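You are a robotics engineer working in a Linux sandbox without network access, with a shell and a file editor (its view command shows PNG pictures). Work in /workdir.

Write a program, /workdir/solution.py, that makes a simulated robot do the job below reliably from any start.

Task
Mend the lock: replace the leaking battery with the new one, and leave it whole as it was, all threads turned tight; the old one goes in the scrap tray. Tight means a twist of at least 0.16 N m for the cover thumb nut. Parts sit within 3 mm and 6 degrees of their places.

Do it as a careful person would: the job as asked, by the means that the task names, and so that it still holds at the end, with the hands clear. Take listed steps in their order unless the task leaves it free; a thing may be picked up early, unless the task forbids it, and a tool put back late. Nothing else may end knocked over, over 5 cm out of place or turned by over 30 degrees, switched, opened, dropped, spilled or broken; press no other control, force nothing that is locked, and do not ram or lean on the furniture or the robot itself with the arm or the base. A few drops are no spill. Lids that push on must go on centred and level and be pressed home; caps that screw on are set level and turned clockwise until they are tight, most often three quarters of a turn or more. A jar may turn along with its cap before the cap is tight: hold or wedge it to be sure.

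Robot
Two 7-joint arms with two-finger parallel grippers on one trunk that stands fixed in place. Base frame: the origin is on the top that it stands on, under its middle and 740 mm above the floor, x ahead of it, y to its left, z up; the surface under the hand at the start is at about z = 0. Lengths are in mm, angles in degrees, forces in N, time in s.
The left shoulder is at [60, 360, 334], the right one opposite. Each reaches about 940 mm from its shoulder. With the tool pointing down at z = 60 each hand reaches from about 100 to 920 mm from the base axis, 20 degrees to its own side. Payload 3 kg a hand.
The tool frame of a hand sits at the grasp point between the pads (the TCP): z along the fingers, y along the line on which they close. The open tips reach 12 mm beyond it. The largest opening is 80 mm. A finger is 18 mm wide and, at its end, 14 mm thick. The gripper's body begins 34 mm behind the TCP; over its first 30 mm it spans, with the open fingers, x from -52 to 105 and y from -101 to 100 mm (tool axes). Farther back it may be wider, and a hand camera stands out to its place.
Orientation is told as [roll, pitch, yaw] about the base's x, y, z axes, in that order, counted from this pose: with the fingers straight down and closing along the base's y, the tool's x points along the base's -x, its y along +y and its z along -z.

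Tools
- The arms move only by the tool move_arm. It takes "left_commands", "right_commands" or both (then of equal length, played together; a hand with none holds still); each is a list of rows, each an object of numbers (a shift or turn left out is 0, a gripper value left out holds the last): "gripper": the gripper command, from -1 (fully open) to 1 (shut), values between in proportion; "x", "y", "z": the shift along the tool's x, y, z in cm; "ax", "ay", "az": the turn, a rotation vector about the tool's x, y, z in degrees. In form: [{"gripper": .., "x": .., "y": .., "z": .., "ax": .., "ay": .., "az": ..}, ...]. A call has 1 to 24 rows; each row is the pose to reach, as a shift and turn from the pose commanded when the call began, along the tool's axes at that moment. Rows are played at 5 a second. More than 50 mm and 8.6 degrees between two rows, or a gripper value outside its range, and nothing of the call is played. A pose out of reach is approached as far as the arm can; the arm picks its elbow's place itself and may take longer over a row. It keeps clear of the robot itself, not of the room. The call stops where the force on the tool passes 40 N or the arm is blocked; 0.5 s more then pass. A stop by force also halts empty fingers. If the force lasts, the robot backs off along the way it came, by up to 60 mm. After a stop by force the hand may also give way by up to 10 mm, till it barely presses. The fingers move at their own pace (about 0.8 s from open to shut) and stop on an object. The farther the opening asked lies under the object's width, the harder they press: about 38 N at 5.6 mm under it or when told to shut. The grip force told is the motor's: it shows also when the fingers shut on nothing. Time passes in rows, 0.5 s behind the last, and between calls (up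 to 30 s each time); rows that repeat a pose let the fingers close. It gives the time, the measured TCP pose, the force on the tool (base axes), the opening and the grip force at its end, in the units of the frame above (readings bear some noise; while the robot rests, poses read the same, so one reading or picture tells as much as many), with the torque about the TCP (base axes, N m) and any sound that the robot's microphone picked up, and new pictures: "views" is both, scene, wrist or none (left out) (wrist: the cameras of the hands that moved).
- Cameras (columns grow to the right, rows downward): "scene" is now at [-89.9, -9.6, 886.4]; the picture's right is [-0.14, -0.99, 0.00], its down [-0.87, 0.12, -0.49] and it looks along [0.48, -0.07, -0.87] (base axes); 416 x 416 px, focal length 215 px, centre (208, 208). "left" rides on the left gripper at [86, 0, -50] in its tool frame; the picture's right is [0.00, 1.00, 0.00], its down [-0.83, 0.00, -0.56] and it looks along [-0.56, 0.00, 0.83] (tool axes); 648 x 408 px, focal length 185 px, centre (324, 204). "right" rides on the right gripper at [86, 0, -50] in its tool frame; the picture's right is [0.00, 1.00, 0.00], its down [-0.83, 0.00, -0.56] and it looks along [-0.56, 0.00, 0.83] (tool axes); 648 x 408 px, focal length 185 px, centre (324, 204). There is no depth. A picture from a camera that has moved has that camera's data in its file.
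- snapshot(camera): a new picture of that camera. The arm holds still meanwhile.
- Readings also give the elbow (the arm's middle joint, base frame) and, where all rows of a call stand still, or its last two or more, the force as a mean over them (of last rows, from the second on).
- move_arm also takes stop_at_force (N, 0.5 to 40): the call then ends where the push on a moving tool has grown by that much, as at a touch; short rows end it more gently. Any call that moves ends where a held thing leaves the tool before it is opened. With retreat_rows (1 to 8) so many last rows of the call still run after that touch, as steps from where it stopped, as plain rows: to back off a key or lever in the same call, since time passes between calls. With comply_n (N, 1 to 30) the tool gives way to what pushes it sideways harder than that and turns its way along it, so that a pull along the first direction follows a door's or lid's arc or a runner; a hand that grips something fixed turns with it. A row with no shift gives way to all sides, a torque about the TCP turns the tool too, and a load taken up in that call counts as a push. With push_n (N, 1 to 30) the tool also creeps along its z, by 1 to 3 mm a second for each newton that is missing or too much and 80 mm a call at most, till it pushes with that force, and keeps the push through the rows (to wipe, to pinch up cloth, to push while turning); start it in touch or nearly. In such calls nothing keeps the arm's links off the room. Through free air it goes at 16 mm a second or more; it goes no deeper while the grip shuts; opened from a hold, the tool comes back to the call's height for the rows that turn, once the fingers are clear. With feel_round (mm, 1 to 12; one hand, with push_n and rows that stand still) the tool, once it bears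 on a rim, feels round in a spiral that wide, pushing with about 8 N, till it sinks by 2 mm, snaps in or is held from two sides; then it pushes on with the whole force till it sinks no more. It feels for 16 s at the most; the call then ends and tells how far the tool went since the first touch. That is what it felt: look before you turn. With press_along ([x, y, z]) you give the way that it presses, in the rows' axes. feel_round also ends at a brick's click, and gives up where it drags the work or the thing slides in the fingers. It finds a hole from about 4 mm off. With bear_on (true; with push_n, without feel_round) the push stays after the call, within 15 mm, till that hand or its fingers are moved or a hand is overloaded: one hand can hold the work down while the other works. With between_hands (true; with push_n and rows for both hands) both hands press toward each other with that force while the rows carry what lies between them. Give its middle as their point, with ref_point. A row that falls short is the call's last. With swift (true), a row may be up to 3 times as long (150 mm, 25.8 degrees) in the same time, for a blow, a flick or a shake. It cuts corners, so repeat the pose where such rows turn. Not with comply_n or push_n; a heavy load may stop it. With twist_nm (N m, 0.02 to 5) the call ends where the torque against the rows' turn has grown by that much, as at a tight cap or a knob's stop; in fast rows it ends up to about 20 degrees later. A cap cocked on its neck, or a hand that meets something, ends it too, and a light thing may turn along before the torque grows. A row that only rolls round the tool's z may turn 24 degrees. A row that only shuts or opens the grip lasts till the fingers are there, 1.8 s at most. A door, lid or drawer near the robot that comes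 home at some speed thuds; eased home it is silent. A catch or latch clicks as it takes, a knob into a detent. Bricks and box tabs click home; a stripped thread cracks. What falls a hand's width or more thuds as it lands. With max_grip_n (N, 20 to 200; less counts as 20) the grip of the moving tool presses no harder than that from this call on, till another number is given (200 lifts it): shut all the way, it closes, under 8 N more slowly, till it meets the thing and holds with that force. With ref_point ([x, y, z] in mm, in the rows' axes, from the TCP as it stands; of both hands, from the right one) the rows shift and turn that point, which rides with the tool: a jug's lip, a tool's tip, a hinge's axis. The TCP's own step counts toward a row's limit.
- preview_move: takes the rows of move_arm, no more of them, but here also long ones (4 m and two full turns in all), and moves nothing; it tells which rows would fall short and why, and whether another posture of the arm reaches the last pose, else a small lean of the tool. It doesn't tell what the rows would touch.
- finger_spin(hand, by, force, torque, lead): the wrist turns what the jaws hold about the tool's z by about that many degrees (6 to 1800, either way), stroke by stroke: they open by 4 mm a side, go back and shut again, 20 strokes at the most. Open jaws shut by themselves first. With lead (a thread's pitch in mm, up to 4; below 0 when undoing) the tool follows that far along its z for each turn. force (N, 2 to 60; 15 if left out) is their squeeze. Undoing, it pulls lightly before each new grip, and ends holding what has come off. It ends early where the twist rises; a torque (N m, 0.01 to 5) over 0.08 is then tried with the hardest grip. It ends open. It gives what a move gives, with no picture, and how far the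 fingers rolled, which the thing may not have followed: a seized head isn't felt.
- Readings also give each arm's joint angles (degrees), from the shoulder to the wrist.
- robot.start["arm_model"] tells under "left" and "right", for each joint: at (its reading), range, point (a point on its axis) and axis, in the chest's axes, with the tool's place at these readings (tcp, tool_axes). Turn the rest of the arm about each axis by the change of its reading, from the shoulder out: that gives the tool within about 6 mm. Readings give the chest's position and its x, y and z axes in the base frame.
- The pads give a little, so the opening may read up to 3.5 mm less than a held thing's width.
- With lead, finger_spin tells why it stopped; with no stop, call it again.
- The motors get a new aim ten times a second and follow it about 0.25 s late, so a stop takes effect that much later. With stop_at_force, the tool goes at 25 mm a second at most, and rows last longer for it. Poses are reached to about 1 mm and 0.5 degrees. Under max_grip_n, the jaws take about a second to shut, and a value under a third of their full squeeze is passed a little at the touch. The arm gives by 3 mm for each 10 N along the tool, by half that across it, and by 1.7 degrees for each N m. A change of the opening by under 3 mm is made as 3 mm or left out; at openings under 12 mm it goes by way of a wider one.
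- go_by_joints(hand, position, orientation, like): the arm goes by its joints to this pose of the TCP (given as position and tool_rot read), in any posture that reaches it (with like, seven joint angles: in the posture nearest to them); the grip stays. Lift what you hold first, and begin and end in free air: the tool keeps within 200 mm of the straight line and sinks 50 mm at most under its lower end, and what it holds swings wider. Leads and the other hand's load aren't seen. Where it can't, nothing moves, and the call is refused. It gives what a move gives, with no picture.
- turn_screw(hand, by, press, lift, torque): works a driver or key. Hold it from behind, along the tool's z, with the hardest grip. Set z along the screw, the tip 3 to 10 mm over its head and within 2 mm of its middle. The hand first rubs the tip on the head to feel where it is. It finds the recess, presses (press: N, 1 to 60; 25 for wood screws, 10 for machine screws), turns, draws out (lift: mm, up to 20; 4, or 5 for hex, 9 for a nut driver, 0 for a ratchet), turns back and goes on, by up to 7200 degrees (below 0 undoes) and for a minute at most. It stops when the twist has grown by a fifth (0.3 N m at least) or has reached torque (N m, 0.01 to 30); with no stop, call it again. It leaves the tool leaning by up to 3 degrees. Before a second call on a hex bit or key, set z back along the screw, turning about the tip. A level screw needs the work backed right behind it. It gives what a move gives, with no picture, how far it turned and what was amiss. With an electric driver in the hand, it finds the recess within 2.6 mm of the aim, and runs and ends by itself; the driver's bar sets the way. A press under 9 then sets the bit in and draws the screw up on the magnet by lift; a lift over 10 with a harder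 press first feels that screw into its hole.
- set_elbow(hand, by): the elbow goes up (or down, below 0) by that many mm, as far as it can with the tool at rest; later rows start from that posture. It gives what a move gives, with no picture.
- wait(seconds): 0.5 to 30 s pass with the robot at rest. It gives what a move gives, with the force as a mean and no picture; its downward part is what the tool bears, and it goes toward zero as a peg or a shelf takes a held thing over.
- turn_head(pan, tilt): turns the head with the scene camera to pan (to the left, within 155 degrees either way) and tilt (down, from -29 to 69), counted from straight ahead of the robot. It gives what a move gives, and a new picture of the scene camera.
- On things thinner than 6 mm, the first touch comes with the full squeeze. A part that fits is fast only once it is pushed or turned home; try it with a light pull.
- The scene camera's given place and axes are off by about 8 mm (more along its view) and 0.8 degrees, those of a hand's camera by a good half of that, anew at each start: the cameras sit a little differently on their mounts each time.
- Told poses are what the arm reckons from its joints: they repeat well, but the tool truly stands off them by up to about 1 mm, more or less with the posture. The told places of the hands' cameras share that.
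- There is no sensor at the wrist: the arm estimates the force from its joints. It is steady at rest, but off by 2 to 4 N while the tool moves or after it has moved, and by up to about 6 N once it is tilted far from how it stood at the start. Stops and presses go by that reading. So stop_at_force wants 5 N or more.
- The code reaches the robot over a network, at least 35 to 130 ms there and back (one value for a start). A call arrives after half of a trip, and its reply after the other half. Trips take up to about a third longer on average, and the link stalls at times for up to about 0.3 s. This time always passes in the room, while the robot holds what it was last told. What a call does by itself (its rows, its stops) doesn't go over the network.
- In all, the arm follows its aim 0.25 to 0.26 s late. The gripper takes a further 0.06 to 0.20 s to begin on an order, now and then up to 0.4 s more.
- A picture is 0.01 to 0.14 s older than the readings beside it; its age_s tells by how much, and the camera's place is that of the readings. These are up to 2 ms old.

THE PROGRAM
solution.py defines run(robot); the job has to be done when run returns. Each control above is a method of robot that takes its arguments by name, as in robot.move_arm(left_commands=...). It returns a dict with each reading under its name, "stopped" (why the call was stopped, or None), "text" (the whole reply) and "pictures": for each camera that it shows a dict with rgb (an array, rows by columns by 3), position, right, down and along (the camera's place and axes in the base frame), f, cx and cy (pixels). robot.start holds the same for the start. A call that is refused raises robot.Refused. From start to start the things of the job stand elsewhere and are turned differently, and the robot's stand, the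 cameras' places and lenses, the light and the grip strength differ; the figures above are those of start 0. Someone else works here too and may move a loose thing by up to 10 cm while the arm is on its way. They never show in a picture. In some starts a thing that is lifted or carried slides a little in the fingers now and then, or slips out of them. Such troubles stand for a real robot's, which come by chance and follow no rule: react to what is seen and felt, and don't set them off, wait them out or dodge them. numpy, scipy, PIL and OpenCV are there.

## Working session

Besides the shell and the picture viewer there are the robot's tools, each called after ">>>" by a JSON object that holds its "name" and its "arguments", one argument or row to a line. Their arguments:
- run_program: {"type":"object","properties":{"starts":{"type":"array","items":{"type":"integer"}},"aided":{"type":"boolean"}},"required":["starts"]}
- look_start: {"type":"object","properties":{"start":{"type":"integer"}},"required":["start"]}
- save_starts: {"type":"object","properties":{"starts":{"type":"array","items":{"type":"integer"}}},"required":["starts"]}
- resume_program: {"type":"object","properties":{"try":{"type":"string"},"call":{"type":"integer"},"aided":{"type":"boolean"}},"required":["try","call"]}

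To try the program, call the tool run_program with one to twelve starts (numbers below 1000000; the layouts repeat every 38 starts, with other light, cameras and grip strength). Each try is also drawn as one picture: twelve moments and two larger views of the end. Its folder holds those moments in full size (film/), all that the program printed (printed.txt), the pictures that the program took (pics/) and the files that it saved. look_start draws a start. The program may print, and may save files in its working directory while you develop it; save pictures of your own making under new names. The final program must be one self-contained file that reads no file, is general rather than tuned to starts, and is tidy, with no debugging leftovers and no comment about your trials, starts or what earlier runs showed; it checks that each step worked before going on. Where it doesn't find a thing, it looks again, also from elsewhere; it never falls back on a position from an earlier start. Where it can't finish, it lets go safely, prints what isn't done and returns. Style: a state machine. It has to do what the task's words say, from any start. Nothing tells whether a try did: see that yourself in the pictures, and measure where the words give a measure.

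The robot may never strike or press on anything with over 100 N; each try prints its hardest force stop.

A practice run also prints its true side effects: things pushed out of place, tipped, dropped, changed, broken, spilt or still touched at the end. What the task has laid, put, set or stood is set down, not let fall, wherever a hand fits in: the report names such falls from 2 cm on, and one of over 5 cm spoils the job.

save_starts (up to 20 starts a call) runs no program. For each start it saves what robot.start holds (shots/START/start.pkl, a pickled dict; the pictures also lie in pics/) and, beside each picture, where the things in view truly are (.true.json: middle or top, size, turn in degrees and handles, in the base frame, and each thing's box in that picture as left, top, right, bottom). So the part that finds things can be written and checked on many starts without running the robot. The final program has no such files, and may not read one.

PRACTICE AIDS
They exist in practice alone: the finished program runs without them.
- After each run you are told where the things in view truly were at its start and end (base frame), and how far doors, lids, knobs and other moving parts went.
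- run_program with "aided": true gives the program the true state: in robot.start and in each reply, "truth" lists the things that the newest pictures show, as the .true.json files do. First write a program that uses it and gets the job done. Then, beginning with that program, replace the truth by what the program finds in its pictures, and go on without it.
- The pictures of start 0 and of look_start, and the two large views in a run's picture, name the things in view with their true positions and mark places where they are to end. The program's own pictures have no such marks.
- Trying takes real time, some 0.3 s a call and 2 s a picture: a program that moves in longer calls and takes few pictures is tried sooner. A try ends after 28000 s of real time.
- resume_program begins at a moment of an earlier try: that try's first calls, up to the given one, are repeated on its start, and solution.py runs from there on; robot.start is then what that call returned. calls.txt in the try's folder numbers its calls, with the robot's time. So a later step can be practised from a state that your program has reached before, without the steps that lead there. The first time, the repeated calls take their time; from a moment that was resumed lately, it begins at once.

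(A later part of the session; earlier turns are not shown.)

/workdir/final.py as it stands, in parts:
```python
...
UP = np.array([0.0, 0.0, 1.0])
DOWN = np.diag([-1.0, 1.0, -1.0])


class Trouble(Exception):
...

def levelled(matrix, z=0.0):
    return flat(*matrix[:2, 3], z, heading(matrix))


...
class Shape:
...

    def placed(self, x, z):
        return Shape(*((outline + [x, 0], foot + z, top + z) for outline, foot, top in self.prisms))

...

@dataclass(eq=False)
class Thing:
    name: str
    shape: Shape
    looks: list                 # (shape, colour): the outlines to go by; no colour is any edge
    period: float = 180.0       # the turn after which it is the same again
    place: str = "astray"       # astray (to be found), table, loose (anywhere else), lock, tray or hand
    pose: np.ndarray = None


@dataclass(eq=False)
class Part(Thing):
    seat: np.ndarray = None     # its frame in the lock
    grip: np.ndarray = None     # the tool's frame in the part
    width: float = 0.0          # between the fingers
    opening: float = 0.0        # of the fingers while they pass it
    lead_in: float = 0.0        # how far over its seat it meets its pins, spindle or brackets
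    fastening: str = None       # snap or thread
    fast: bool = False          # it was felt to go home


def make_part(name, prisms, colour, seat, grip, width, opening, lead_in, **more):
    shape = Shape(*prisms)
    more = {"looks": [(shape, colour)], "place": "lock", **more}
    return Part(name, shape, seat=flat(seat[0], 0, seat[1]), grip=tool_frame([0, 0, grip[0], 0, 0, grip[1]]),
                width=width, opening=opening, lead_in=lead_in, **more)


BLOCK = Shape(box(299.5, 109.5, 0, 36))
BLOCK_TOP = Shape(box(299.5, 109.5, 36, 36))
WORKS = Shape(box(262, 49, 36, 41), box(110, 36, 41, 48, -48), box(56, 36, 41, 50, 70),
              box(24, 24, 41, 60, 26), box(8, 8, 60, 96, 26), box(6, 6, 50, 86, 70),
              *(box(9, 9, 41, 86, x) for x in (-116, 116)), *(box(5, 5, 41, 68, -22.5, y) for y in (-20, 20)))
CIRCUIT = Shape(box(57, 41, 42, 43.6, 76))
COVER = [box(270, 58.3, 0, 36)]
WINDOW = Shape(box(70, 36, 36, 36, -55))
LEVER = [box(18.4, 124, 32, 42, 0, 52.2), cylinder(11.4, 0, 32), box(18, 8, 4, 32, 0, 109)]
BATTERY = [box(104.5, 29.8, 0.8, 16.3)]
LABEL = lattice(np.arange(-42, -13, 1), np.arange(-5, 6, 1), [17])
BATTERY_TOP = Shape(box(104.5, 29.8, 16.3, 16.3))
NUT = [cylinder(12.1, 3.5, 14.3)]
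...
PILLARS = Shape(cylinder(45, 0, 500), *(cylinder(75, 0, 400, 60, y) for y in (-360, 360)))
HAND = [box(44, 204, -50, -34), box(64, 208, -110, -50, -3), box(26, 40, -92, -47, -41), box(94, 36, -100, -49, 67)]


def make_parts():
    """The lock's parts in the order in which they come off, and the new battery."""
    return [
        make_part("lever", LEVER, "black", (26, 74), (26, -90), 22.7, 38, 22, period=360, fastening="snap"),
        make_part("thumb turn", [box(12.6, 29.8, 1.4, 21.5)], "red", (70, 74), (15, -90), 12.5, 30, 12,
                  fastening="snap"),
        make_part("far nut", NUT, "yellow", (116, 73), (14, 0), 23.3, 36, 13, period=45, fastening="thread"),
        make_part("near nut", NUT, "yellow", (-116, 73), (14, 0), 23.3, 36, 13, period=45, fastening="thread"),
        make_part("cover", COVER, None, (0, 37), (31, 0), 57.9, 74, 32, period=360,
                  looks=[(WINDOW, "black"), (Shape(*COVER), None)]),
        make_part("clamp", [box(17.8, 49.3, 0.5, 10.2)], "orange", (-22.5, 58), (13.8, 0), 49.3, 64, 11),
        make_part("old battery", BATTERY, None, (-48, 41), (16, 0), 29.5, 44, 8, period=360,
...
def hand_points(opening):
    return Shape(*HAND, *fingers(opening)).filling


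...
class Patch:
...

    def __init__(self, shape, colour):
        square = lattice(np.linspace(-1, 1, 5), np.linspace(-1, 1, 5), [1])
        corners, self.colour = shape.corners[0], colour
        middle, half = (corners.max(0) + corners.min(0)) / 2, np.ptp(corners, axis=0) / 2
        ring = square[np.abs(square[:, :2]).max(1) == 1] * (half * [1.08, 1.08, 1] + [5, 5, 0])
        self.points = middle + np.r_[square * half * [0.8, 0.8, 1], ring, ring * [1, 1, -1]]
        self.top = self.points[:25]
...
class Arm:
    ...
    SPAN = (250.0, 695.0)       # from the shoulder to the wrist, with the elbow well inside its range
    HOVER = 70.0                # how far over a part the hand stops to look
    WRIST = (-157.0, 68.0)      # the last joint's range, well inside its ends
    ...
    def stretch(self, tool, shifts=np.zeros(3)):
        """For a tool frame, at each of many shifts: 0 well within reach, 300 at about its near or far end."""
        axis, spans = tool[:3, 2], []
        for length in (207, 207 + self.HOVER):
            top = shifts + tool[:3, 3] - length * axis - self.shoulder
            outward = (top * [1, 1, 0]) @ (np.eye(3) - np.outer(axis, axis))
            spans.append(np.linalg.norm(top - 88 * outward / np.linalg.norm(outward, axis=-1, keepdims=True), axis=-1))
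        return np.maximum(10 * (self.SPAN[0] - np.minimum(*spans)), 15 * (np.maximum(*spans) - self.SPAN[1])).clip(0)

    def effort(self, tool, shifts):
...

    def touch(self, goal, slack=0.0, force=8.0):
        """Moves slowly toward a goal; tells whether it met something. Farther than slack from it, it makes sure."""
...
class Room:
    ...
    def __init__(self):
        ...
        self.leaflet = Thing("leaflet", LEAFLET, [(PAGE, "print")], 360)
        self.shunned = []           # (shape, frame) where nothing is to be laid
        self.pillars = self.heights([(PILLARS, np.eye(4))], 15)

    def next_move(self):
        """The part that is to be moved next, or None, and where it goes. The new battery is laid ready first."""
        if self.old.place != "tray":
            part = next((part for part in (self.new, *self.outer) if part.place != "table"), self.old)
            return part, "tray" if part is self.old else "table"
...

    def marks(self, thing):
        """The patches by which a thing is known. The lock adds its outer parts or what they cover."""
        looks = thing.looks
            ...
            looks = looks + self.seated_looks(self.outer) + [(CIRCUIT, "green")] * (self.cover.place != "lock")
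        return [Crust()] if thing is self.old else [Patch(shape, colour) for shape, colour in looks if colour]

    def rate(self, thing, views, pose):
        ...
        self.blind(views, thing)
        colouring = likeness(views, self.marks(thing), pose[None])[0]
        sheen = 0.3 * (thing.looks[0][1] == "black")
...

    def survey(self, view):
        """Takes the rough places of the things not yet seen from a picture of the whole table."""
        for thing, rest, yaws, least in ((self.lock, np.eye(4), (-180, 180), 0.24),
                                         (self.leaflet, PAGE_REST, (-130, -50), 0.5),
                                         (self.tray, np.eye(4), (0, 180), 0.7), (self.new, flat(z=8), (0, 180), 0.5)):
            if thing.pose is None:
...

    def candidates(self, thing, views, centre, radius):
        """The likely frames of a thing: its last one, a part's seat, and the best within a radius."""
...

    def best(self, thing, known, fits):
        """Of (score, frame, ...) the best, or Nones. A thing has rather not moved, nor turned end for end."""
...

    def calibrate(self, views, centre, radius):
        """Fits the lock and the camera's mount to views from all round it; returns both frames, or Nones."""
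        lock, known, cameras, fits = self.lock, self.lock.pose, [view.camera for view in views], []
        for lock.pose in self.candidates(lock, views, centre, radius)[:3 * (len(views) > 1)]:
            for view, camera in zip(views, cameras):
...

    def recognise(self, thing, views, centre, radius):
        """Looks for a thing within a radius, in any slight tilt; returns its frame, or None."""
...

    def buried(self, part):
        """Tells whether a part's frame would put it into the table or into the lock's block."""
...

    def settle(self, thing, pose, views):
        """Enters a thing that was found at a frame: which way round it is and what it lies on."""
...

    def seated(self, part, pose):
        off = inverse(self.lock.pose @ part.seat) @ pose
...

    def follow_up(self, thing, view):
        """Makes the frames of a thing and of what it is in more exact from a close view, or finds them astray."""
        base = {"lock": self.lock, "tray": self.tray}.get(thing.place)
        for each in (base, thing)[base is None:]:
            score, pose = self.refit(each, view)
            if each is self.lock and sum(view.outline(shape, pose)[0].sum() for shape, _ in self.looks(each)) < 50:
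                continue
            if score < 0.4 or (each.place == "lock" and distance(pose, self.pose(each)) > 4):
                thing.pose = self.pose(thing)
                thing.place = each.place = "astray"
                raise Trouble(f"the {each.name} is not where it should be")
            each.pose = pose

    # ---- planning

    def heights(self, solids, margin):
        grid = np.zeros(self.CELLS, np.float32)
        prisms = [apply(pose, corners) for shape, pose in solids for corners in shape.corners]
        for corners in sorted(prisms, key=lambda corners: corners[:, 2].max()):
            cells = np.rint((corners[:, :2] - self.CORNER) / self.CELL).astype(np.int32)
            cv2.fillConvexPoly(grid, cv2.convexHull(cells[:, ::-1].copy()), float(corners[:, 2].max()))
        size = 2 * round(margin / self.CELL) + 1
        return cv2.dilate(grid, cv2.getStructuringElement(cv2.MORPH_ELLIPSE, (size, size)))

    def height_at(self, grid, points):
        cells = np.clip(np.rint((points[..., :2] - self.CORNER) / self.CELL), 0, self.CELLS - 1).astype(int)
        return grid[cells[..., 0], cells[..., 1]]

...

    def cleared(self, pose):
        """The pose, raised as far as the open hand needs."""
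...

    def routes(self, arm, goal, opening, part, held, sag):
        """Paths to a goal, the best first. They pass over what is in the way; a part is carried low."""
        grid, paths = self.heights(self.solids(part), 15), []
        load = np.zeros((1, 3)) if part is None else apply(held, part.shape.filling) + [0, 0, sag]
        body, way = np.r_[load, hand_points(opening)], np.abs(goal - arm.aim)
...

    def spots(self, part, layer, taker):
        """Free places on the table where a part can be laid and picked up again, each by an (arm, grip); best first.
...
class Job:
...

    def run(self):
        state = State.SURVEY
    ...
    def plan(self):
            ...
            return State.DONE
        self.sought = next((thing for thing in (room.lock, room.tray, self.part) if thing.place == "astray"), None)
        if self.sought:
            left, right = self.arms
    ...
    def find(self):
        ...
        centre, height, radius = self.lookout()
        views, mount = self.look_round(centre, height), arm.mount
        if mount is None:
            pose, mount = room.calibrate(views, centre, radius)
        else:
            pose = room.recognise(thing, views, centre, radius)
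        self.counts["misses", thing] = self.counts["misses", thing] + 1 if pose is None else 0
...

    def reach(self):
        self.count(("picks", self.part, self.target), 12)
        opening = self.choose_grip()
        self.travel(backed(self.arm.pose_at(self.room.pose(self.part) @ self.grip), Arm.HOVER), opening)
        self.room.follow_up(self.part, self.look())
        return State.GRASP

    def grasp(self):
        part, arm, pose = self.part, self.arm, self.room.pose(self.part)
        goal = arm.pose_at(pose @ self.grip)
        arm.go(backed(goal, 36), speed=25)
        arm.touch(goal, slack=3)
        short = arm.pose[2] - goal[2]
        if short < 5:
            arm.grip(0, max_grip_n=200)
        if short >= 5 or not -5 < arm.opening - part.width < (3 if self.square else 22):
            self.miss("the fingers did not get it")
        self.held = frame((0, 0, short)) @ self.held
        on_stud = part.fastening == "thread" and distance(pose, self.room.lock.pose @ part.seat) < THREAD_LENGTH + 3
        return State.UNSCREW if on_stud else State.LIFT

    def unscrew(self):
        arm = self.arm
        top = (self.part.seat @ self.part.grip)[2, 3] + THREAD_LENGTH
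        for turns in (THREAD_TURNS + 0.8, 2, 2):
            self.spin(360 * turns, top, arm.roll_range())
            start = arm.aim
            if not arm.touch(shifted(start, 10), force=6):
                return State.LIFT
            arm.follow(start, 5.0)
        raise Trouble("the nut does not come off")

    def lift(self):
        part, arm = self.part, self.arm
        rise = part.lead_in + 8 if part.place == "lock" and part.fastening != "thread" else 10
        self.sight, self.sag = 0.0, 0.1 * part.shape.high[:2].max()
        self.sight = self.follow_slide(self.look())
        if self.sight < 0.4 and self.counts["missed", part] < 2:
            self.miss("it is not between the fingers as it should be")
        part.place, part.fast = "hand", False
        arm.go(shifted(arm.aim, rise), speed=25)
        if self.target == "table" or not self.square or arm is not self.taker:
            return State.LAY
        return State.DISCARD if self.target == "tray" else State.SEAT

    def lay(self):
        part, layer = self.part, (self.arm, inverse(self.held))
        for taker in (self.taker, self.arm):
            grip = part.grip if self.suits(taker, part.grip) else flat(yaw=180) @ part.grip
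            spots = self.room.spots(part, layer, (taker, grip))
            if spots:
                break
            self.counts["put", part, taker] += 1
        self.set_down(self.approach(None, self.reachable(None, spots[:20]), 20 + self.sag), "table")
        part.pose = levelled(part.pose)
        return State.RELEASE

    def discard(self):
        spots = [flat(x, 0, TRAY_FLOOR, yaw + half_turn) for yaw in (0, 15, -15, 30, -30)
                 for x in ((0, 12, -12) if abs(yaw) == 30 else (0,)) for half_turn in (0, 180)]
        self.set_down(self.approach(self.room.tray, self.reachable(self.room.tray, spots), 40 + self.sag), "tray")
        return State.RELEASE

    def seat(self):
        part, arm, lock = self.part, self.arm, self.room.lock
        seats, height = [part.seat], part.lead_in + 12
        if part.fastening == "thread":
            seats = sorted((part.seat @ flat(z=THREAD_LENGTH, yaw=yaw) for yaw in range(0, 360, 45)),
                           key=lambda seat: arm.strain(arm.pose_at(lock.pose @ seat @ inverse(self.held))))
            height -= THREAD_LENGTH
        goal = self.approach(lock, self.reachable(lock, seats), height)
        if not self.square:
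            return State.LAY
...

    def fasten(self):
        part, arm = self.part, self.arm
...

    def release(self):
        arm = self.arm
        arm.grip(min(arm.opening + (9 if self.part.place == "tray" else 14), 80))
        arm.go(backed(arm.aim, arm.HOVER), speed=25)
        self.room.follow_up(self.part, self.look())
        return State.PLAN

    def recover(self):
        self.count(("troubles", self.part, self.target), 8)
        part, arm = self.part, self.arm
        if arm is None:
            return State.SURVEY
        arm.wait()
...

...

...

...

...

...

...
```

```bash
cd /workdir && cat > /tmp/e.py <<'E_'
exec(open('ed.py').read())
edit(A,
('''    def placed(self, x, z):
''','''    def rested(self, rotation):
        """The frame in which this shape, turned so, lies on the table."""
        return frame((0, 0, -min((self.points @ rotation[2]).min(), 0)), rotation)

    def placed(self, x, z):
'''),
('''def levelled(matrix, z=0.0):
    return flat(*matrix[:2, 3], z, heading(matrix))
''','''def levelled(matrix):
    return flat(*matrix[:2, 3], 0, heading(matrix))
'''))
between(B,'@dataclass(eq=False)\nclass Thing','BLOCK = ','''@dataclass(eq=False)
class Thing:
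    name: str
    shape: Shape
    looks: list                 # (shape, colour): the outlines to go by; no colour is any edge
    period: float = 180.0       # the turn after which it is the same again
    place: str = "astray"       # astray (to be found), table, loose (toppled or elsewhere), lock, tray or hand
    pose: np.ndarray = None
    rests: tuple = (UPRIGHT,)   # the frames in which it can lie; a quarter turn of pitch brings it nearer upright

    def rest(self, pose):
        """The way of lying that is nearest to a frame."""
        return min(self.rests, key=lambda rest: tilt(pose @ inverse(rest)))

    def lay(self, pose):
        """Enters it as lying on the table at about a frame."""
        rest = self.rest(pose)
        self.pose, self.place = levelled(pose @ inverse(rest)) @ rest, "table" if rest is UPRIGHT else "loose"


@dataclass(eq=False)
class Part(Thing):
    seat: np.ndarray = None     # its frame in the lock
    grip: np.ndarray = None     # the tool's frame in the part
    width: float = 0.0          # between the fingers
    opening: float = 0.0        # of the fingers while they pass it
    lead_in: float = 0.0        # how far over its seat it meets its pins, spindle or brackets
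    fastening: str = None       # snap or thread
    fast: bool = False          # it was felt to go home

    def side_grip(self, rest, pitch, yaw=0.0):
        """The tool's frame in the part, and the width there, to take its last prism as it lies toppled.

        The fingertips clear the table also after a quarter turn.
        """
        x, y, z = apply(rest, self.shape.corners[-1]).T
        tool = [min(x.mean(), x.max() - 17 * (pitch != 0)), 0, max(z.mean(), z.max() - 16, 16.5), 0, pitch, yaw]
        return inverse(rest) @ tool_frame(tool), np.ptp(y)


def make_part(name, prisms, colour, seat, grip, width, opening, lead_in, sides=(), **more):
    """Sides are the yaws about which the part is known when it has toppled."""
    shape = Shape(*prisms)
    toppled = [shape.rested(turn(pitch=pitch) @ turn(yaw=yaw)) for pitch in (-90, 180) for yaw in sides]
    more = {"looks": [(shape, colour)], "place": "lock", "rests": (UPRIGHT, *toppled), **more}
    return Part(name, shape, seat=flat(seat[0], 0, seat[1]), grip=tool_frame([0, 0, grip[0], 0, 0, grip[1]]),
                width=width, opening=opening, lead_in=lead_in, **more)


''')
edit(A,('DOWN = np.diag([-1.0, 1.0, -1.0])\n','DOWN = np.diag([-1.0, 1.0, -1.0])\nUPRIGHT = np.eye(4)\n'))
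edit(B,
('LEVER = [box(18.4, 124, 32, 42, 0, 52.2), cylinder(11.4, 0, 32), box(18, 8, 4, 32, 0, 109)]','LEVER = [box(18.4, 124, 32, 42, 0, 52.2), box(18, 8, 4, 32, 0, 109), box(22.7, 22.7, 0, 32)]'),
('''HAND = [box(44, 204, -50, -34), box(64, 208, -110, -50, -3), box(26, 40, -92, -47, -41), box(94, 36, -100, -49, 67)]
''','''HAND = [box(44, 204, -50, -34), box(64, 208, -110, -50, -3), box(26, 40, -92, -47, -41),
        box(77, 36, -68, -49, 58.5), box(94, 36, -100, -68, 67), box(90, 90, -260, -110)]
SIGHT = np.linspace([0, 0, 6], [86, 0, -120], 10)
TUMBLE = (-32, 53)              # the tool's pitch when it takes a toppled part, and when it sets it down
'''),
('''        make_part("lever", LEVER, "black", (26, 74), (26, -90), 22.7, 38, 22, period=360, fastening="snap"),
        make_part("thumb turn", [box(12.6, 29.8, 1.4, 21.5)], "red", (70, 74), (15, -90), 12.5, 30, 12,
                  fastening="snap"),
        make_part("far nut", NUT, "yellow", (116, 73), (14, 0), 23.3, 36, 13, period=45, fastening="thread"),
        make_part("near nut", NUT, "yellow", (-116, 73), (14, 0), 23.3, 36, 13, period=45, fastening="thread"),
''','''        make_part("lever", LEVER, "black", (26, 74), (26, -90), 22.7, 38, 22, (0, 180), period=360, fastening="snap"),
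        make_part("thumb turn", [box(12.6, 29.8, 1.4, 21.5)], "red", (70, 74), (15, -90), 12.5, 30, 12,
                  range(0, 360, 90), fastening="snap"),
        *(make_part(name, NUT, "yellow", (x, 73), (14, 0), 23.3, 36, 13, range(0, 360, 45), period=45,
                    fastening="thread") for name, x in (("far nut", 116), ("near nut", -116))),
'''),
('(13.8, 0), 49.3, 64, 11),','(13.8, 0), 49.3, 64, 11, (0, 180)),'),
('''    return Shape(*HAND, *fingers(opening)).filling
''','''    """Points that fill the hand, and the camera's line of sight while it hovers."""
    return np.r_[Shape(*HAND, *fingers(opening)).filling, SIGHT]
'''))
edit(C,
('''    def __init__(self, shape, colour):
        square = lattice(np.linspace(-1, 1, 5), np.linspace(-1, 1, 5), [1])
        corners, self.colour = shape.corners[0], colour
''','''    def __init__(self, shape, colour, rest):
        square = lattice(np.linspace(-1, 1, 5), np.linspace(-1, 1, 5), [1])
        corners, self.colour = apply(rest, shape.corners[0]), colour
'''),
('self.points = middle + np.r_[square * half * [0.8, 0.8, 1], ring, ring * [1, 1, -1]]','self.points = apply(inverse(rest), middle + np.r_[square * half * [0.8, 0.8, 1], ring, ring * [1, 1, -1]])'))
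edit(D,
('''        """For a tool frame, at each of many shifts: 0 well within reach, 300 at about its near or far end."""
        axis, spans = tool[:3, 2], []
''','''        """For a tool frame, at each of many shifts: 0 well within reach, 300 at about its near, far or low end."""
        axis, excess = tool[:3, 2], []
'''),
('''            spans.append(np.linalg.norm(top - 88 * outward / np.linalg.norm(outward, axis=-1, keepdims=True), axis=-1))
        return np.maximum(10 * (self.SPAN[0] - np.minimum(*spans)), 15 * (np.maximum(*spans) - self.SPAN[1])).clip(0)
''','''            wrist = top - 88 * outward / np.linalg.norm(outward, axis=-1, keepdims=True)
            span, height = np.linalg.norm(wrist, axis=-1), wrist[..., 2] + self.shoulder[2]
            excess += [10 * (self.SPAN[0] - span), 15 * (span - self.SPAN[1]), 12 * (self.LOWEST - height)]
        return np.max(excess, 0).clip(0)
'''),
('''    HOVER = 70.0 ''','''    LOWEST = 185.0              # the wrist's height at which the forearm clears the lock
    HOVER = 70.0 '''),
('''    def touch(self, goal''','''    def back_off(self):
        """Backs along the tool; where the robot's own body is in the way, it goes ahead too."""
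        try:
            self.go(backed(self.aim, self.HOVER), speed=25)
        except Trouble:
            self.go(backed(self.aim, self.HOVER) + [50, 0, 0, 0, 0, 0], speed=25)

    def touch(self, goal'''))

edit(E,
('''        self.shunned = []           # (shape, frame) where nothing is to be laid
''','''        self.shunned = []           # (shape, frame) where nothing is to be laid
        self.in_way = None          # a part that has to be laid elsewhere before another can be taken
'''),
('''        if self.old.place != "tray":
            part = next(''','''        if self.in_way:
            return self.in_way, "table"
        if self.old.place != "tray":
            part = next('''),
('''    def marks(self, thing):
''','''    def marks(self, thing, rest=UPRIGHT):
'''),
('[Patch(shape, colour) for','[Patch(shape, colour, rest) for'),
('likeness(views, self.marks(thing), pose[None])[0]','likeness(views, self.marks(thing, thing.rest(pose)), pose[None])[0]'),
('''    def survey(self, view):''','''    def hidden(self, thing, view):
        """Tells whether too little of a thing shows in a view to judge by."""
        self.blind([view], thing)
        shown = sum(view.outline(shape, self.pose(thing))[0].sum() for shape, _ in self.looks(thing))
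        return shown < (50 if thing is self.lock else 20)

    def survey(self, view):'''),
('(self.lock, np.eye(4), (-180, 180), 0.24)','(self.lock, UPRIGHT, (-180, 180), 0.24)'),
('(self.tray, np.eye(4), (0, 180), 0.7)','(self.tray, UPRIGHT, (0, 180), 0.7)'))
between(E,'    def candidates(','    def best(','''    def around(self, centre, radius):
        return [(max(middle - radius, low), min(middle + radius, high))
                for middle, (low, high) in zip(centre, self.TABLE)]

    def candidates(self, thing, views, area, known, rest=UPRIGHT):
        """The likely frames of a thing that lies in a given way: its known one, a part's seat, the best in an area."""
        thing.pose, marks = None, self.marks(thing, rest)
        self.blind(views, thing)
        rests = [flat(z=z) @ rest for z in ((3, 22, 42, 72) if thing in self.parts else (0,))]
        yaws = (0, thing.period if rest is UPRIGHT else max(thing.period, 180))
        poses = [pose for _, pose in search(views, marks, rests, area, yaws, 4)]
        if thing in self.parts:
            hits = sorted((climb(views, marks, pose, (4, 4, 5, 7, 7, 4)) for pose in poses), key=lambda hit: -hit[0])
            poses = [pose for _, pose in hits]
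        if rest is UPRIGHT:
            poses = [known, self.lock.pose @ thing.seat if thing in self.parts else None] + poses
        twins = [self.pose(nut) for nut in self.nuts if thing in self.nuts and nut is not thing]
        return [pose for pose in poses if pose is not None and all(distance(pose, twin) > 15 for twin in twins)]

''')
edit(E,
('''    def calibrate(self, views, centre, radius):''','''    def calibrate(self, views, area):'''),
('self.candidates(lock, views, centre, radius)[','self.candidates(lock, views, area, known)['))
between(E,'    def recognise(','    def buried(','''    def recognise(self, thing, views, area):
        """Looks for a thing in an area, in any slight tilt, and then toppled; returns its frame, or None."""
        known, fits = thing.pose, []
        doubt = (10, 10, 15, 12, 12, 8) if thing in self.parts else (15, 15, 0, 0, 0, 8)
        for rest in thing.guises:
            for thing.pose in self.candidates(thing, views, area, known, rest)[:7 if rest is UPRIGHT else 4]:
                for reaches in ((12, 8), (4, 2)):
                    self.blind(views, thing)
                    thing.pose = refine(views, self.looks(thing), thing.pose, doubt, reaches)
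                if thing not in self.parts or not self.buried(thing):
                    fits.append((self.rate(thing, views, thing.pose), thing.pose))
            if any(score > 0.9 for score, _ in fits):
                break
        return self.best(thing, known, fits)[0]

''')
between(E,'    def settle(','    def seated(','''    def way_round(self, thing, pose, views):
        """Of the frames that give a thing the same outline, the one that its label, socket or last frame tell."""
        if thing is self.new:
            return min((pose, pose @ flat(yaw=180)), key=lambda each: sum(
                view.sample(view.saturation, apply(each, LABEL)).mean() for view in views))
        turns = 0 if thing.pose is None else round(wrap(heading(thing.pose) - heading(pose)) / thing.period)
        return pose @ flat(yaw=thing.period * turns)

    def settle(self, thing, pose, views):
        """Enters a thing that was found at a frame: which way round it is and what it lies on."""
        pose = self.way_round(thing, pose, views)
        thing.pose, thing.place, ground = pose, "loose", pose @ inverse(thing.rest(pose))
        if thing not in self.parts or (abs(ground[2, 3]) < 3.5 and tilt(ground) < 6):
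            thing.lay(pose)
        elif thing is self.old and np.all(np.abs(apply(inverse(self.tray.pose), pose[:3, 3])) < (35, 35, 12)):
            thing.place = "tray"
        elif self.seated(thing, pose):
            thing.place = "lock"
        if thing in self.parts:
            thing.fast &= thing.place == "lock"

''')
between(E,'    def follow_up(','    # ---- planning','''    def follow_up(self, thing, view):
        """Makes the frames of a thing and of what it is in more exact from a close view, or finds them astray."""
        base = {"lock": self.lock, "tray": self.tray}.get(thing.place)
        for each in (base, thing)[base is None:]:
            if self.hidden(each, view):
                continue
            score, pose = self.refit(each, view)
            if score < 0.4 or (each.place == "lock" and distance(pose, self.pose(each)) > 4):
                thing.pose = self.pose(thing)
                thing.place = each.place = "astray"
                raise Trouble(f"the {each.name} is not where it should be")
            each.pose = pose

    def glance(self, view, without):
        """Checks the other things on the table that are in plain view; tells whether any has been moved."""
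        moved = False
        for thing in (self.tray, *self.parts):
            if thing.place != "table" or thing is without or distance(view.camera, thing.pose) > 300:
                continue
            self.blind([view], thing)
            if (view.shows(apply(thing.pose, thing.shape.filling)).mean() > 0.7
                    and self.rate(thing, [view], thing.pose) < 0.5 and self.refit(thing, view)[0] < 0.35):
                hits = search([view], self.marks(thing), [UPRIGHT], self.around(thing.pose[:2, 3], 160), (0, thing.period))
                thing.pose, thing.place, moved = hits[0][1] if hits else thing.pose, "astray", True
        return moved

''')
edit(E,
('''    def cleared(self, pose):''','''    def crowding(self, points):
        """How far the points of a body reach into the room that the wall and the robot's pillars need."""
        gaps = np.linalg.norm(points[:, None, :2] - [(0, 0), (60, 360), (60, -360)], axis=2) - (55, 100, 100)
        return max(0, -gaps.min(), points[:, 0].max() - self.WALL)

    def hindrance(self, part, hand):
        """Another loose part that is in the way of the points of a hand, or None."""
        return next((other for other in self.parts if other is not part and other.place in ("table", "loose")
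                     and self.depth(self.heights([(other.shape, other.pose)], 0), hand) > 4), None)

    def cleared(self, pose):'''),
('''    def routes(self, arm, goal, opening, part, held, sag):
        """Paths to a goal, the best first. They pass over what is in the way; a part is carried low."""
        grid, paths = self.heights(self.solids(part), 15), []
''','''    def routes(self, arm, goal, opening, part, held, sag, lowest):
        """Paths to a goal, the best first. They pass over what is in the way, and else keep to the lowest height."""
        grid, paths = self.heights(self.solids(part), 15).clip(lowest - 15 - sag), []
'''))
between(E,'    def spots(',None,'''    def claims(self, part, arm):
        """The room that is kept for the fingers beside what is taken before a part, and for the cover."""
        later = self.parts[self.parts.index(part) + 1:]
        claims = [(other, other.pose) for other in self.parts
                  if other.place == "loose" or (other.place == "table" and other in later)]
        if part is not self.cover and self.cover.place == "lock":
            claims += [(self.cover, spot) for spot in self.spots(self.cover, *[(arm, self.cover.grip)] * 2)[:1]]
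        return [solid for other, pose in claims for solid in (
            (other.shape, pose), (Shape(box(30, other.opening + 60, 0, 40)), levelled(pose @ other.grip)))]

    def spots(self, part, layer, taker, rest=UPRIGHT, opening=0):
        """Free places on the table to lay a part and to take it again, each by an (arm, grip); the best first."""
        start, found = self.pose(part) @ inverse(rest), []
        solids = self.solids(part) + self.shunned + self.claims(part, taker[0])
        pillars = self.heights([(PILLARS, np.eye(4))], 40)
        grids = {margin: np.maximum(self.heights(solids, margin), pillars) for margin in (5, 10, 20, 35)}
        spots = lattice(*(np.arange(*span, 15) for span in self.PARKING), [0])
        spots = spots[self.height_at(grids[5], spots) == 0]
        hand = hand_points(round(max(part.opening, opening)))
        body = np.vstack([part.shape.filling] + [apply(grip, hand) for _, grip in (layer, taker)])
        for yaw in np.arange(-180, 180, 20):
            turned = flat(yaw=heading(start) + yaw) @ rest
            effort = sum(arm.effort(turned @ grip, spots) for arm, grip in (layer, taker))
            places, effort = spots[effort < 250], effort[effort < 250]
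            points = places[:, None] + apply(turned, body)
            own, room = points[:, :len(part.shape.filling), :2], np.zeros(len(places))
            free = ((own > np.min(self.PARKING, 1)) & (own < np.max(self.PARKING, 1))).all((1, 2))
            free &= (points[..., 0] < self.WALL).all(1)
            for margin, grid in grids.items():
                tops = self.height_at(grid, points[free])
                free[free] = ((tops == 0) | (tops < points[free][..., 2] - 4)).all(1)
                room += margin * free
            aside = places[:, 1] * (layer[0].sign + taker[0].sign)
            way = np.linalg.norm(places - start[:3, 3], axis=1)
            costs = (way - aside) / 4 + abs(yaw) / 2 + effort ** 2 / 100 - 5 * room + 1e6 * (room == 0)
            found += [(costs[i], frame(places[i]) @ turned) for i in np.argsort(costs)[:3] if room[i]]
        return [spot for _, spot in sorted(found, key=lambda pair: pair[0])]
''')
edit(B,
('''    rests: tuple = (UPRIGHT,)   # the frames in which it can lie; a quarter turn of pitch brings it nearer upright
''','''    rests: tuple = (UPRIGHT,)   # the frames in which it can lie; a quarter turn of pitch brings it nearer upright
    guises: tuple = (UPRIGHT,)  # those of them that differ in outline
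'''),
('''    """Sides are the yaws about which the part is known when it has toppled."""
    shape = Shape(*prisms)
    toppled = [shape.rested(turn(pitch=pitch) @ turn(yaw=yaw)) for pitch in (-90, 180) for yaw in sides]
    more = {"looks": [(shape, colour)], "place": "lock", "rests": (UPRIGHT, *toppled), **more}
''','''    """Sides are the yaws of the faces on which the part may land."""
    shape = Shape(*prisms)
    aside, over = ([shape.rested(turn(pitch=pitch) @ turn(yaw=yaw)) for yaw in sides] for pitch in (-90, 180))
    guises = [rest for rest, yaw in zip(aside, sides) if yaw < more.get("period", 180)] + over[:len(prisms) > 1]
    more = {"looks": [(shape, colour)], "place": "lock", **more,
            "rests": (UPRIGHT, *aside, *over), "guises": (UPRIGHT, *guises)}
'''))

# ---- job
between(F,'@dataclass\nclass Grip','    def run(self)','''@dataclass
class Grip:
    cost: float
    tool: np.ndarray            # the tool's frame in the part as that lies
    held: np.ndarray            # the part's frame in the tool once the fingers are shut
    width: float                # between the fingers then
    opening: float              # of the fingers on their way there
    square: bool                # held so, the part can go into its place
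    rest: np.ndarray            # the frame in which it is set on the table


class Job:
    LOOKOUTS = ((330, -100), (420, 250), (380, -400))
    CARRY = 46.0                # just over the loose parts, which someone may have moved

    def __init__(self, robot):
        self.robot, self.room, self.counts = robot, Room(), Counter()
        self.arms = Arm(robot, "left"), Arm(robot, "right")
        self.arm = self.taker = None                    # the arm at work, and the one that ends the move
        self.part = self.target = self.sought = None
        self.grip = None
        self.sight = 0.0                                # how well the part showed in the fingers before the lift
        self.sag = 0.0                                  # how far the part may hang lower than reckoned

''')
edit(F,
('''        self.sought = next((thing for thing in (room.lock, room.tray, self.part) if thing.place == "astray"), None)
''','''        things = (room.lock, room.tray, self.part, *room.parts)
        self.sought = next((thing for thing in things if thing.place == "astray"), None)
'''),
('''        views, mount = self.look_round(centre, height), arm.mount
''','''        views, mount, area = self.look_round(centre, height), arm.mount, room.around(centre, radius)
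'''),
('room.calibrate(views, centre, radius)','room.calibrate(views, area)'),
('room.recognise(thing, views, centre, radius)','room.recognise(thing, views, area)'))
between(F,'    def reach(self)','    def unscrew(','''    def reach(self):
        part, room = self.part, self.room
        self.count(("picks", part, self.target), 12)
        self.grip = self.choose_grip()
        tool = room.pose(part) @ self.grip.tool
        if part.place != "lock" and not room.in_way:
            room.in_way = room.hindrance(part, apply(tool, hand_points(round(self.grip.opening))))
            if room.in_way:
                return State.PLAN
        self.travel(backed(self.arm.pose_at(tool), Arm.HOVER), self.grip.opening)
        view = self.look()
        if room.glance(view, part):
            return State.PLAN
        room.follow_up(part, view)
        return State.GRASP

    def grasp(self):
        part, arm, grip, pose = self.part, self.arm, self.grip, self.room.pose(self.part)
        goal = arm.pose_at(pose @ grip.tool)
        arm.go(backed(goal, 36), speed=25)
        arm.touch(goal, slack=3)
        short = arm.pose[2] - goal[2]
        if short < 5:
            arm.grip(0, max_grip_n=200)
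        if short >= 5 or not -5 < arm.opening - grip.width < (3 if grip.square else 22):
            self.miss("the fingers did not get it")
        grip.held = frame((0, 0, short)) @ grip.held
        on_stud = part.fastening == "thread" and distance(pose, self.room.lock.pose @ part.seat) < THREAD_LENGTH + 3
        return State.UNSCREW if on_stud else State.LIFT

''')
between(F,'    def lift(self)','    def fasten(','''    def lift(self):
        part, arm = self.part, self.arm
        rise = part.lead_in + 8 if part.place == "lock" and part.fastening != "thread" else 10
        self.sight, self.sag = 0.0, 0.1 * part.shape.high[:2].max()
        view = self.look()
        if not self.room.hidden(part, view):
            self.sight = self.follow_slide(view)
            if self.sight < 0.4 and self.counts["missed", part] < 2:
                self.miss("it is not between the fingers as it should be")
        part.place, part.fast = "hand", False
        arm.go(shifted(arm.aim, rise), speed=25)
        if self.target == "table" or not self.grip.square or arm is not self.taker:
            return State.LAY
        return State.DISCARD if self.target == "tray" else State.SEAT

    def lay(self):
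        part, grip, room = self.part, self.grip, self.room
        for taker in (self.taker, self.arm):
            again = part.grip if self.suits(taker, part.grip) else flat(yaw=180) @ part.grip
            if part.rest(grip.rest) is not UPRIGHT:
                again = part.side_grip(part.rest(grip.rest), TUMBLE[0])[0]
            spots = room.spots(part, (self.arm, inverse(grip.held)), (taker, again), grip.rest, grip.width + 14)
            if spots:
                break
            self.counts["put", part, taker] += 1
        spot = self.reachable(None, spots[:20])
        view = self.approach(None, spot, self.CARRY)
        if room.glance(view, part):
            return State.LAY
        self.set_down(self.line_up(None, spot, self.CARRY, view))
        part.lay(part.pose)
        return State.RELEASE

    def discard(self):
        tray, height = self.room.tray, 40 + self.sag
        spot = self.reachable(tray, [flat(x, 0, TRAY_FLOOR, yaw + half_turn) for yaw in (0, 15, -15, 30, -30)
                                     for x in ((0, 12, -12) if abs(yaw) == 30 else (0,)) for half_turn in (0, 180)])
        self.set_down(self.line_up(tray, spot, height, self.approach(tray, spot, height)))
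        self.part.place = "tray"
        return State.RELEASE

    def seat(self):
        part, arm, lock = self.part, self.arm, self.room.lock
        seats, height = [part.seat], part.lead_in + 12
        if part.fastening == "thread":
            seats = sorted((part.seat @ flat(z=THREAD_LENGTH, yaw=yaw) for yaw in range(0, 360, 45)),
                           key=lambda seat: arm.strain(self.pose_for(lock, seat)))
            height -= THREAD_LENGTH
        seat = self.reachable(lock, seats)
        goal = self.line_up(lock, seat, height, self.approach(lock, seat, height))
        if not self.grip.square:
            return State.LAY
        arm.heard = ""
        arm.touch(shifted(goal, -5), slack=8)
        for width in (3, 4, 5):
            if arm.pose[2] - goal[2] > 3:
                arm.feel(width)
        if abs(arm.pose[2] - goal[2]) > 3:
            raise Trouble("it does not go into its place")
        return State.FASTEN

''')
between(F,'    def release(self)','    def give_up(','''    def release(self):
        arm = self.arm
        arm.grip(min(arm.opening + (9 if self.part.place == "tray" else 14), 80))
        arm.back_off()
        self.counts["blocked"] = 0
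        view = self.look()
        self.room.glance(view, self.part)
        self.room.follow_up(self.part, view)
        return State.PLAN

    def recover(self):
        self.count(("troubles", self.part, self.target), 8)
        part, arm = self.part, self.arm
        if arm is None:
            return State.SURVEY
        arm.wait()
        self.room.lock.place = "astray"
        if self.carries():
            part.pose = tool_frame(arm.pose) @ self.grip.held
            if arm.opening > 0.6 * self.grip.width:
                return State.LAY
            part.place = "astray"
        arm.grip(min(max(arm.opening + 10, part.opening), 80))
        arm.back_off()
        return State.PLAN

''')
edit(F,
('''            arm.go(backed(arm.aim, arm.HOVER), speed=25)
            self.use(None)''','''            arm.back_off()
            self.use(None)'''))
between(F,'    def travel(self','    # ---- looking','''    def travel(self, goal, opening=None):
        """Moves over the things to a goal; higher each time that something unseen has blocked the way."""
        arm, part = self.arm, self.part if self.carries() else None
        paths = self.room.routes(arm, goal, max(arm.opening, opening or 0), part, part and self.grip.held, self.sag,
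                                 self.CARRY + 40 * min(self.counts["blocked"], 3))
        path = next((path for path in paths[:-1] if not arm.misses(path[::len(path) // 22 + 1])), paths[0])
        try:
            arm.go(*path, speed=30 if part else 45, opening=opening)
        except Trouble as trouble:
            self.counts["blocked"] += "stopped in row" in str(trouble)
            raise
        if part and arm.opening < 0.6 * self.grip.width:
            raise Trouble("it slipped out of the fingers")

''')
edit(F,
('''            self.part.pose = tool_frame(self.arm.pose) @ self.held
        return self.arm.look()''','''            self.part.pose = tool_frame(self.arm.pose) @ self.grip.held
        return self.arm.look()'''),
('''        part, tool, fits = self.part, tool_frame(self.arm.pose), []
        reach = apply(self.held, part.shape.filling)[:, 0]''','''        part, held, tool, fits = self.part, self.grip.held, tool_frame(self.arm.pose), []
        reach = apply(held, part.shape.filling)[:, 0]'''),
('turn(pitch=swing)) @ self.held','turn(pitch=swing)) @ held'),
('change = inverse(tool) @ pose @ inverse(self.held)','change = inverse(tool) @ pose @ inverse(held)'),
('''        score, slide = self.see_held(view)
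''','''        grip, (score, slide) = self.grip, self.see_held(view)
'''),
('self.sag, self.square = 0.6','self.sag, grip.square = 0.6'),
('''            self.held = twist(slide * (np.abs(slide) > (1, 0, 1.5, 0, 2, 0))) @ self.held
            self.square &= ''','''            grip.held = twist(slide * (np.abs(slide) > (1, 0, 1.5, 0, 2, 0))) @ grip.held
            grip.square &= '''))
between(F,'    def grips(self, arm)','    def regrip_rows(','''    def upright_grips(self, arm, pose):
        """Grips for a part that is the right way up. Out of the lock it may be taken at a slant or off its middle."""
        part, room, nut = self.part, self.room, self.part.fastening == "thread"
        slants, asides = [(0, 0, 1)], (0, 30, -30) if part is room.cover else (0,)
        if part.place != "lock":
            slants = itertools.product((0, 15, 30), (0, 20, -20, 35, -35), (1, 0.5, 0) if tilt(pose) > 3 else (1,))
            asides = (0, 20, -20) if part in (room.old, room.new) else asides
        for (lean, skew, roll), aside, yaw in itertools.product(slants, asides, range(0, 360, 45 if nut else 180)):
            plain = tool_pose(pose @ flat(aside, yaw=yaw) @ part.grip)
            tool = tool_frame(plain * [1, 1, 1, roll, 1, 1] + [0, 0, 0.11 * lean, 0, lean, skew])
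            grip = flat(aside, 0, 0.11 * lean, 0 if nut else yaw) @ part.grip @ frame(rotation=turn(pitch=lean))
            askew = abs(plain[3]) * (1 - roll)
            opening = min(part.opening + 0.6 * (abs(skew) + askew), 80)
            square = (lean == skew == 0 and (aside == 0 or part is room.cover) and part.place != "loose"
                      and self.suits(arm, grip))
            cost = lean + abs(skew) * (1.5 + part.shape.high[0] / 50) + askew ** 2 / 9 + abs(aside) / 3
            cost += 2 * room.crowding(apply(room.lock.pose @ part.seat @ grip, hand_points(round(opening))))
            cost += 8 * (yaw and not nut) + 30 * (not square)
            yield Grip(cost, inverse(pose) @ tool, inverse(grip), part.width, opening, square, UPRIGHT)

    def toppled_grips(self, arm, pose):
        """Grips that give a toppled part a quarter turn or else, from above, take it to where there is room for that."""
        part = self.part
        for rest, (pitch, yaw) in itertools.product(part.rests[1:], ((TUMBLE[0], 0), (0, 0), (0, 180))):
            if tilt(pose @ inverse(rest)) < tilt(pose @ inverse(part.rest(pose))) + 1:
                tool, width = part.side_grip(rest, pitch, yaw)
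                after = part.shape.rested(turn(pitch=np.ptp(TUMBLE) * (pitch != 0)) @ rest[:3, :3])
                yield Grip(70 * (pitch == 0), tool, inverse(tool), width, width + 16, False, after)

    def grips(self, arm):
        """The ways in which an arm may take the part; first the plain ones that are free and well in reach."""
        part, room, pose = self.part, self.room, self.room.pose(self.part)
        own = [room.lock] + [other for other in room.parts if other.place == "lock"] if part.place == "lock" else [part]
        grid, chance = room.heights(room.solids(*own), 5), np.random.default_rng(self.counts["picks", part, self.target])
        grips = list((self.upright_grips if part.rest(pose) is UPRIGHT else self.toppled_grips)(arm, pose))
        for grip in grips:
            tool = pose @ grip.tool
            hand, strain = apply(tool, hand_points(round(grip.opening))), arm.strain(arm.pose_at(tool))
            grip.cost += 5 * max(room.depth(grid, hand), 0) + 2 * room.crowding(hand)
            grip.cost += (arm.stretch(tool) / 35) ** 2 + 0.05 * strain + 500 * (strain > 150)
            grip.cost += 15 * self.counts["missed", part] * chance.random()
        return sorted(grips, key=lambda grip: grip.cost)

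    def choose_grip(self):
        """The best grip that the arm reaches."""
        part, arm, pose = self.part, self.arm, self.room.pose(self.part)
        for grip in self.grips(arm)[:15]:
            if grip.cost < 500 and arm.reaches(arm.pose_at(pose @ grip.tool)):
                return grip
        self.counts["pick", part, arm] += 1
        self.room.shunned.append((part.shape, pose))
        raise Trouble(f"the {arm.side} arm can't reach it")

    def pose_for(self, base, spot):
        """The tool's pose that puts the part at a spot on a thing or, with no thing, on the table."""
        return self.arm.pose_at((spot if base is None else base.pose @ spot) @ inverse(self.grip.held))

    def reachable(self, base, spots):
        for spot in spots:
            pose = self.pose_for(base, spot)
            if self.arm.strain(pose) < 150 and self.arm.reaches(pose):
                return spot
        self.counts["put", self.part, self.arm] += 1
        raise Trouble(f"the {self.arm.side} arm can't reach a place for it")

    def approach(self, base, spot, height):
        """Carries the part to a height over a spot; returns a view from there."""
        self.travel(shifted(self.pose_for(base, spot), height))
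        return self.look()

    def line_up(self, base, spot, height, view):
        """Brings the part exactly over a spot by a view of both; returns the tool's pose at the spot."""
        if base is not None:
            self.room.follow_up(base, view)
        self.follow_slide(view)
        goal = self.pose_for(base, spot)
        self.arm.go(shifted(goal, height), speed=15)
        return goal

    def set_down(self, goal):
        part, arm = self.part, self.arm
        for force in (8, 18):
            if arm.pose[2] - goal[2] > 4:
                arm.touch(shifted(goal, -10), slack=13, force=force)
        part.pose = tool_frame(arm.pose) @ self.grip.held
        if arm.pose[2] - goal[2] > 12 + self.sag / 2:
            self.room.shunned.append((part.shape, part.pose))
            raise Trouble("something is in the way")
        self.room.in_way = None
        for key in [("missed", part)] + [("pick", part, other) for other in self.arms]:
            del self.counts[key]

''')
between(F,'        while abs(degrees) > 1:','    def tighten(','''        stops = 0
        while abs(degrees) > 1:
            start = arm.aim
            stroke = np.clip(last - start[5], -abs(degrees), abs(degrees))
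            rows = [start] + arm.roll_rows(start, start[5] + stroke)
            rise = np.clip(height - start[2], -abs(stroke) / 360, abs(stroke) / 360)
            rows = [shifted(row, z) for row, z in zip(rows, np.linspace(0, rise, len(rows)))]
            openings = {0: 0}
            if abs(degrees - stroke) > 1:
                openings[len(rows) + 1] = self.part.width + 8
                rows += self.regrip_rows(rows[-1], first)
            ended = arm.play(rows, openings)
            if ended:
                stops += 1
                if stops > 2:
                    raise Trouble(f"the turning stopped: {ended}")
                stroke = arm.aim[5] - start[5] if arm.opening < self.part.width + 3 else stroke
                arm.follow(np.r_[start[:5], arm.aim[5]], 5.0)
            degrees -= stroke

''')
edit(X,
("held=j.held,","held=j.grip and j.grip.held,"),
("tool_frame(job.arm.pose) @ job.held)","tool_frame(job.arm.pose) @ job.grip.held)"),
("None if job.square else spy.say('   grip', np.round(tool_pose(job.grip), 1)))","None if r.square else spy.say('   grip c%.0f' % r.cost, np.round(job.arm.pose_at(room.pose(job.part) @ r.tool)).astype(int).tolist(), 'rest t%.0f' % tilt(r.rest)))\n    hook(room, 'glance', lambda r, dt, *a: r and spy.say('   GLANCE p%d' % spy.pics, [(t.name, _p(t.pose), spy.err(t.name, t.pose)) for t in (room.tray, *room.parts) if t.place == 'astray']))\n    hook(room, 'hindrance', lambda r, dt, *a: r and spy.say('   IN WAY', r.name))"),
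("hook(job, 'approach'","hook(job, 'line_up'"),
("'opening', 'grasp_force', 'joint angles')]","'opening', 'grasp_force', 'joint angles', 'moment')]"),
("spy.say('   settle', t.name, t.place,","spy.say('   settle', t.name, t.place, 't%.0f' % tilt(t.pose),"))
E_
python3 /tmp/e.py && ./mk.sh && grep -n "self\.held\|self\.square" final.py
```

```text
1571 final.py
```

```bash
cd /workdir && cat > /tmp/e.py <<'E_'
exec(open('ed.py').read())
edit('t.py',
("+(' l%.0f'%g.tool[4] if g.tool[4]>1 else '')","+(' t%.0f'%tilt(room.pose(p)@g.tool@frame(rotation=DOWN)) if tilt(room.pose(p)@g.tool@frame(rotation=DOWN))>1 else '')"),
("p.place='hand'; j.held=g.held","p.place='hand'; j.held=g.held; j.grip=g"))
E_
python3 /tmp/e.py; (python3 t.py > /tmp/t.out 2>&1 &) ; ./lg.sh 021_start7 0 2000 | grep -E "REACH|refit p.. clamp" | head -24
```

```text
 95.4 #54 REACH new battery l
 145.4 #79 REACH lever l
 182.2 #103 REACH thumb turn l
 218.7 #127 REACH far nut l
 358.7 #185 REACH near nut l
 452.4 #222 REACH cover l
 486.8 #245 REACH clamp l
 492.2 #249 refit p38 clamp 1.00 (-0.2 0.2 y-0.2) ERR -0.5 -0.3 y-0.1
 510.0 #263 refit p41 clamp 1.00 (-0.1 -0.4 y-0.5) ERR -0.4 -1.0 y-0.3
 519.6 #267 REACH old battery r
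 570.1 #298 REACH new battery l
 602.0 #321 REACH clamp l
 605.1 #325 refit p50 clamp 0.97 (0.4 0.2 y0.7) ERR 0.1 -0.8 y0.3
 625.8 #341 refit p53 clamp 1.00 (-0.1 -0.2 y0.7) ERR -0.4 -0.5 -0.0 y0.8
 625.8 #341 REACH cover l
 660.4 #364 REACH near nut l
 754.8 #410 REACH near nut l
 937.7 #485 REACH far nut l
1091.3 #572 REACH thumb turn l
1130.5 #597 REACH lever l
```

```bash
cd /workdir && ./lg.sh 021_start7 650 665; cat > mkres.py <<'E'
import sys,pickle,numpy as np
d=pickle.load(open(f'runs/{sys.argv[1]}/p{int(sys.argv[2]):03d}.pkl','rb'))
L=lambda a:None if a is None else np.round(a,5).tolist()
open('src/x_res.py','w').write(f'''
STATE={ {k:(pl,L(po)) for k,(pl,po) in d['things'].items()} }
MOUNT={d['cam']!r},{L(d['arm'][2])}
def restore(job):
    room=job.room; room.by={{t.name:t for t in (room.lock,room.tray,room.leaflet,*room.parts)}}
    for k,(pl,po) in STATE.items():
        t=room.by[k]; t.place,t.pose=pl,None if po is None else np.array(po)
        if t in room.parts: t.fast=pl=='lock' and STATE['old battery'][0]=='tray'
    job.arm=[a for a in job.arms if a.side==MOUNT[0]][0]; job.arm.mount=np.array(MOUNT[1])
    job.survey=lambda: State.PLAN
RESUME=restore
''')
E
cat > src/x_top.py <<'E'

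def RESUME(job):
    restore(job); room=job.room
    todo=[(room.by[n],k) for n,k in TOPPLE]; done=[]
    nm,ug,tg=room.next_move,job.upright_grips,job.toppled_grips
    def goal(): p,k=todo[0]; return p,p.rests[k]
    def next_move():
        while todo and todo[0][0].place=='loose' and abs(tilt(todo[0][0].pose)-tilt(goal()[1]))<20: done.append(todo.pop(0)[0])
        if todo: return todo[0][0],'table'
        for p in done: p.place='astray'
        done.clear()
        if not any(p.place in ('astray','loose') for p in room.parts) and STOP: return None,'table'
        return next((p for p in room.parts if p.place in ('astray','loose')),None) or nm()[0], 'table' if STOP else nm()[1]
    def grips(arm,pose):
        if not todo or job.part is not todo[0][0]:
            yield from (ug if job.part.rest(pose) is UPRIGHT else tg)(arm,pose); return
        p=job.part
        for rest in p.rests[1:]:
            up=turn(pitch=90)@rest[:3,:3]
            if (pose[:3,:3]@up.T)[2,2]>.9 and (p.name!='thumb turn' or abs(rest[2,1])==abs(goal()[1][2,1]) or abs(rest[2,1])<.1>abs(goal()[1][2,1])) and tilt(rest)>tilt(pose)+45:
                tool,width=p.side_grip(rest,TUMBLE[0])
                tool=tool@frame(rotation=turn(pitch=0))
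                tool=inverse(rest)@tool_frame(tool_pose(rest@tool)+[0,0,0,0,-4,0])
                yield Grip(0,tool,inverse(tool),width,width+16,False,p.shape.rested(turn(pitch=3)@rest[:3,:3]))
        g=list(ug(arm,pose))[0]; g.cost+=300
        yield g
    room.next_move=next_move; job.upright_grips=job.toppled_grips=grips
TOPPLE=[('thumb turn',1),('lever',1),('far nut',1),('near nut',1),('near nut',9)]; STOP=True
E
cat /tmp/t.out
```

```text
 652.4 #359 refit p56 lock 0.00 (0.0 0.0 y0.0) ERR 0.8 -0.3 y0.1
 652.4 #359 held p56 1.00 d 0.5 0.3 a-0.2 op 58.0 ERR 0.8 0.1 0.7 y-0.1
 657.7 #361 touch z67.9
 657.7 #361 FASTEN cover l
 660.4 #364 refit p57 lock 0.94 (-0.3 -0.4 y0.0) ERR 0.5 -0.7 y0.1
 660.4 #364 refit p57 cover 1.00 (-0.6 0.3 y0.3) ERR -0.1 -0.4 -0.0 y0.5
 660.4 #364 REACH near nut l
```

```bash
cd /workdir && python3 mkres.py 021_start7 57 && ./mk.sh "src/x_res.py src/x_top.py"
```

```text
1571 final.py
```

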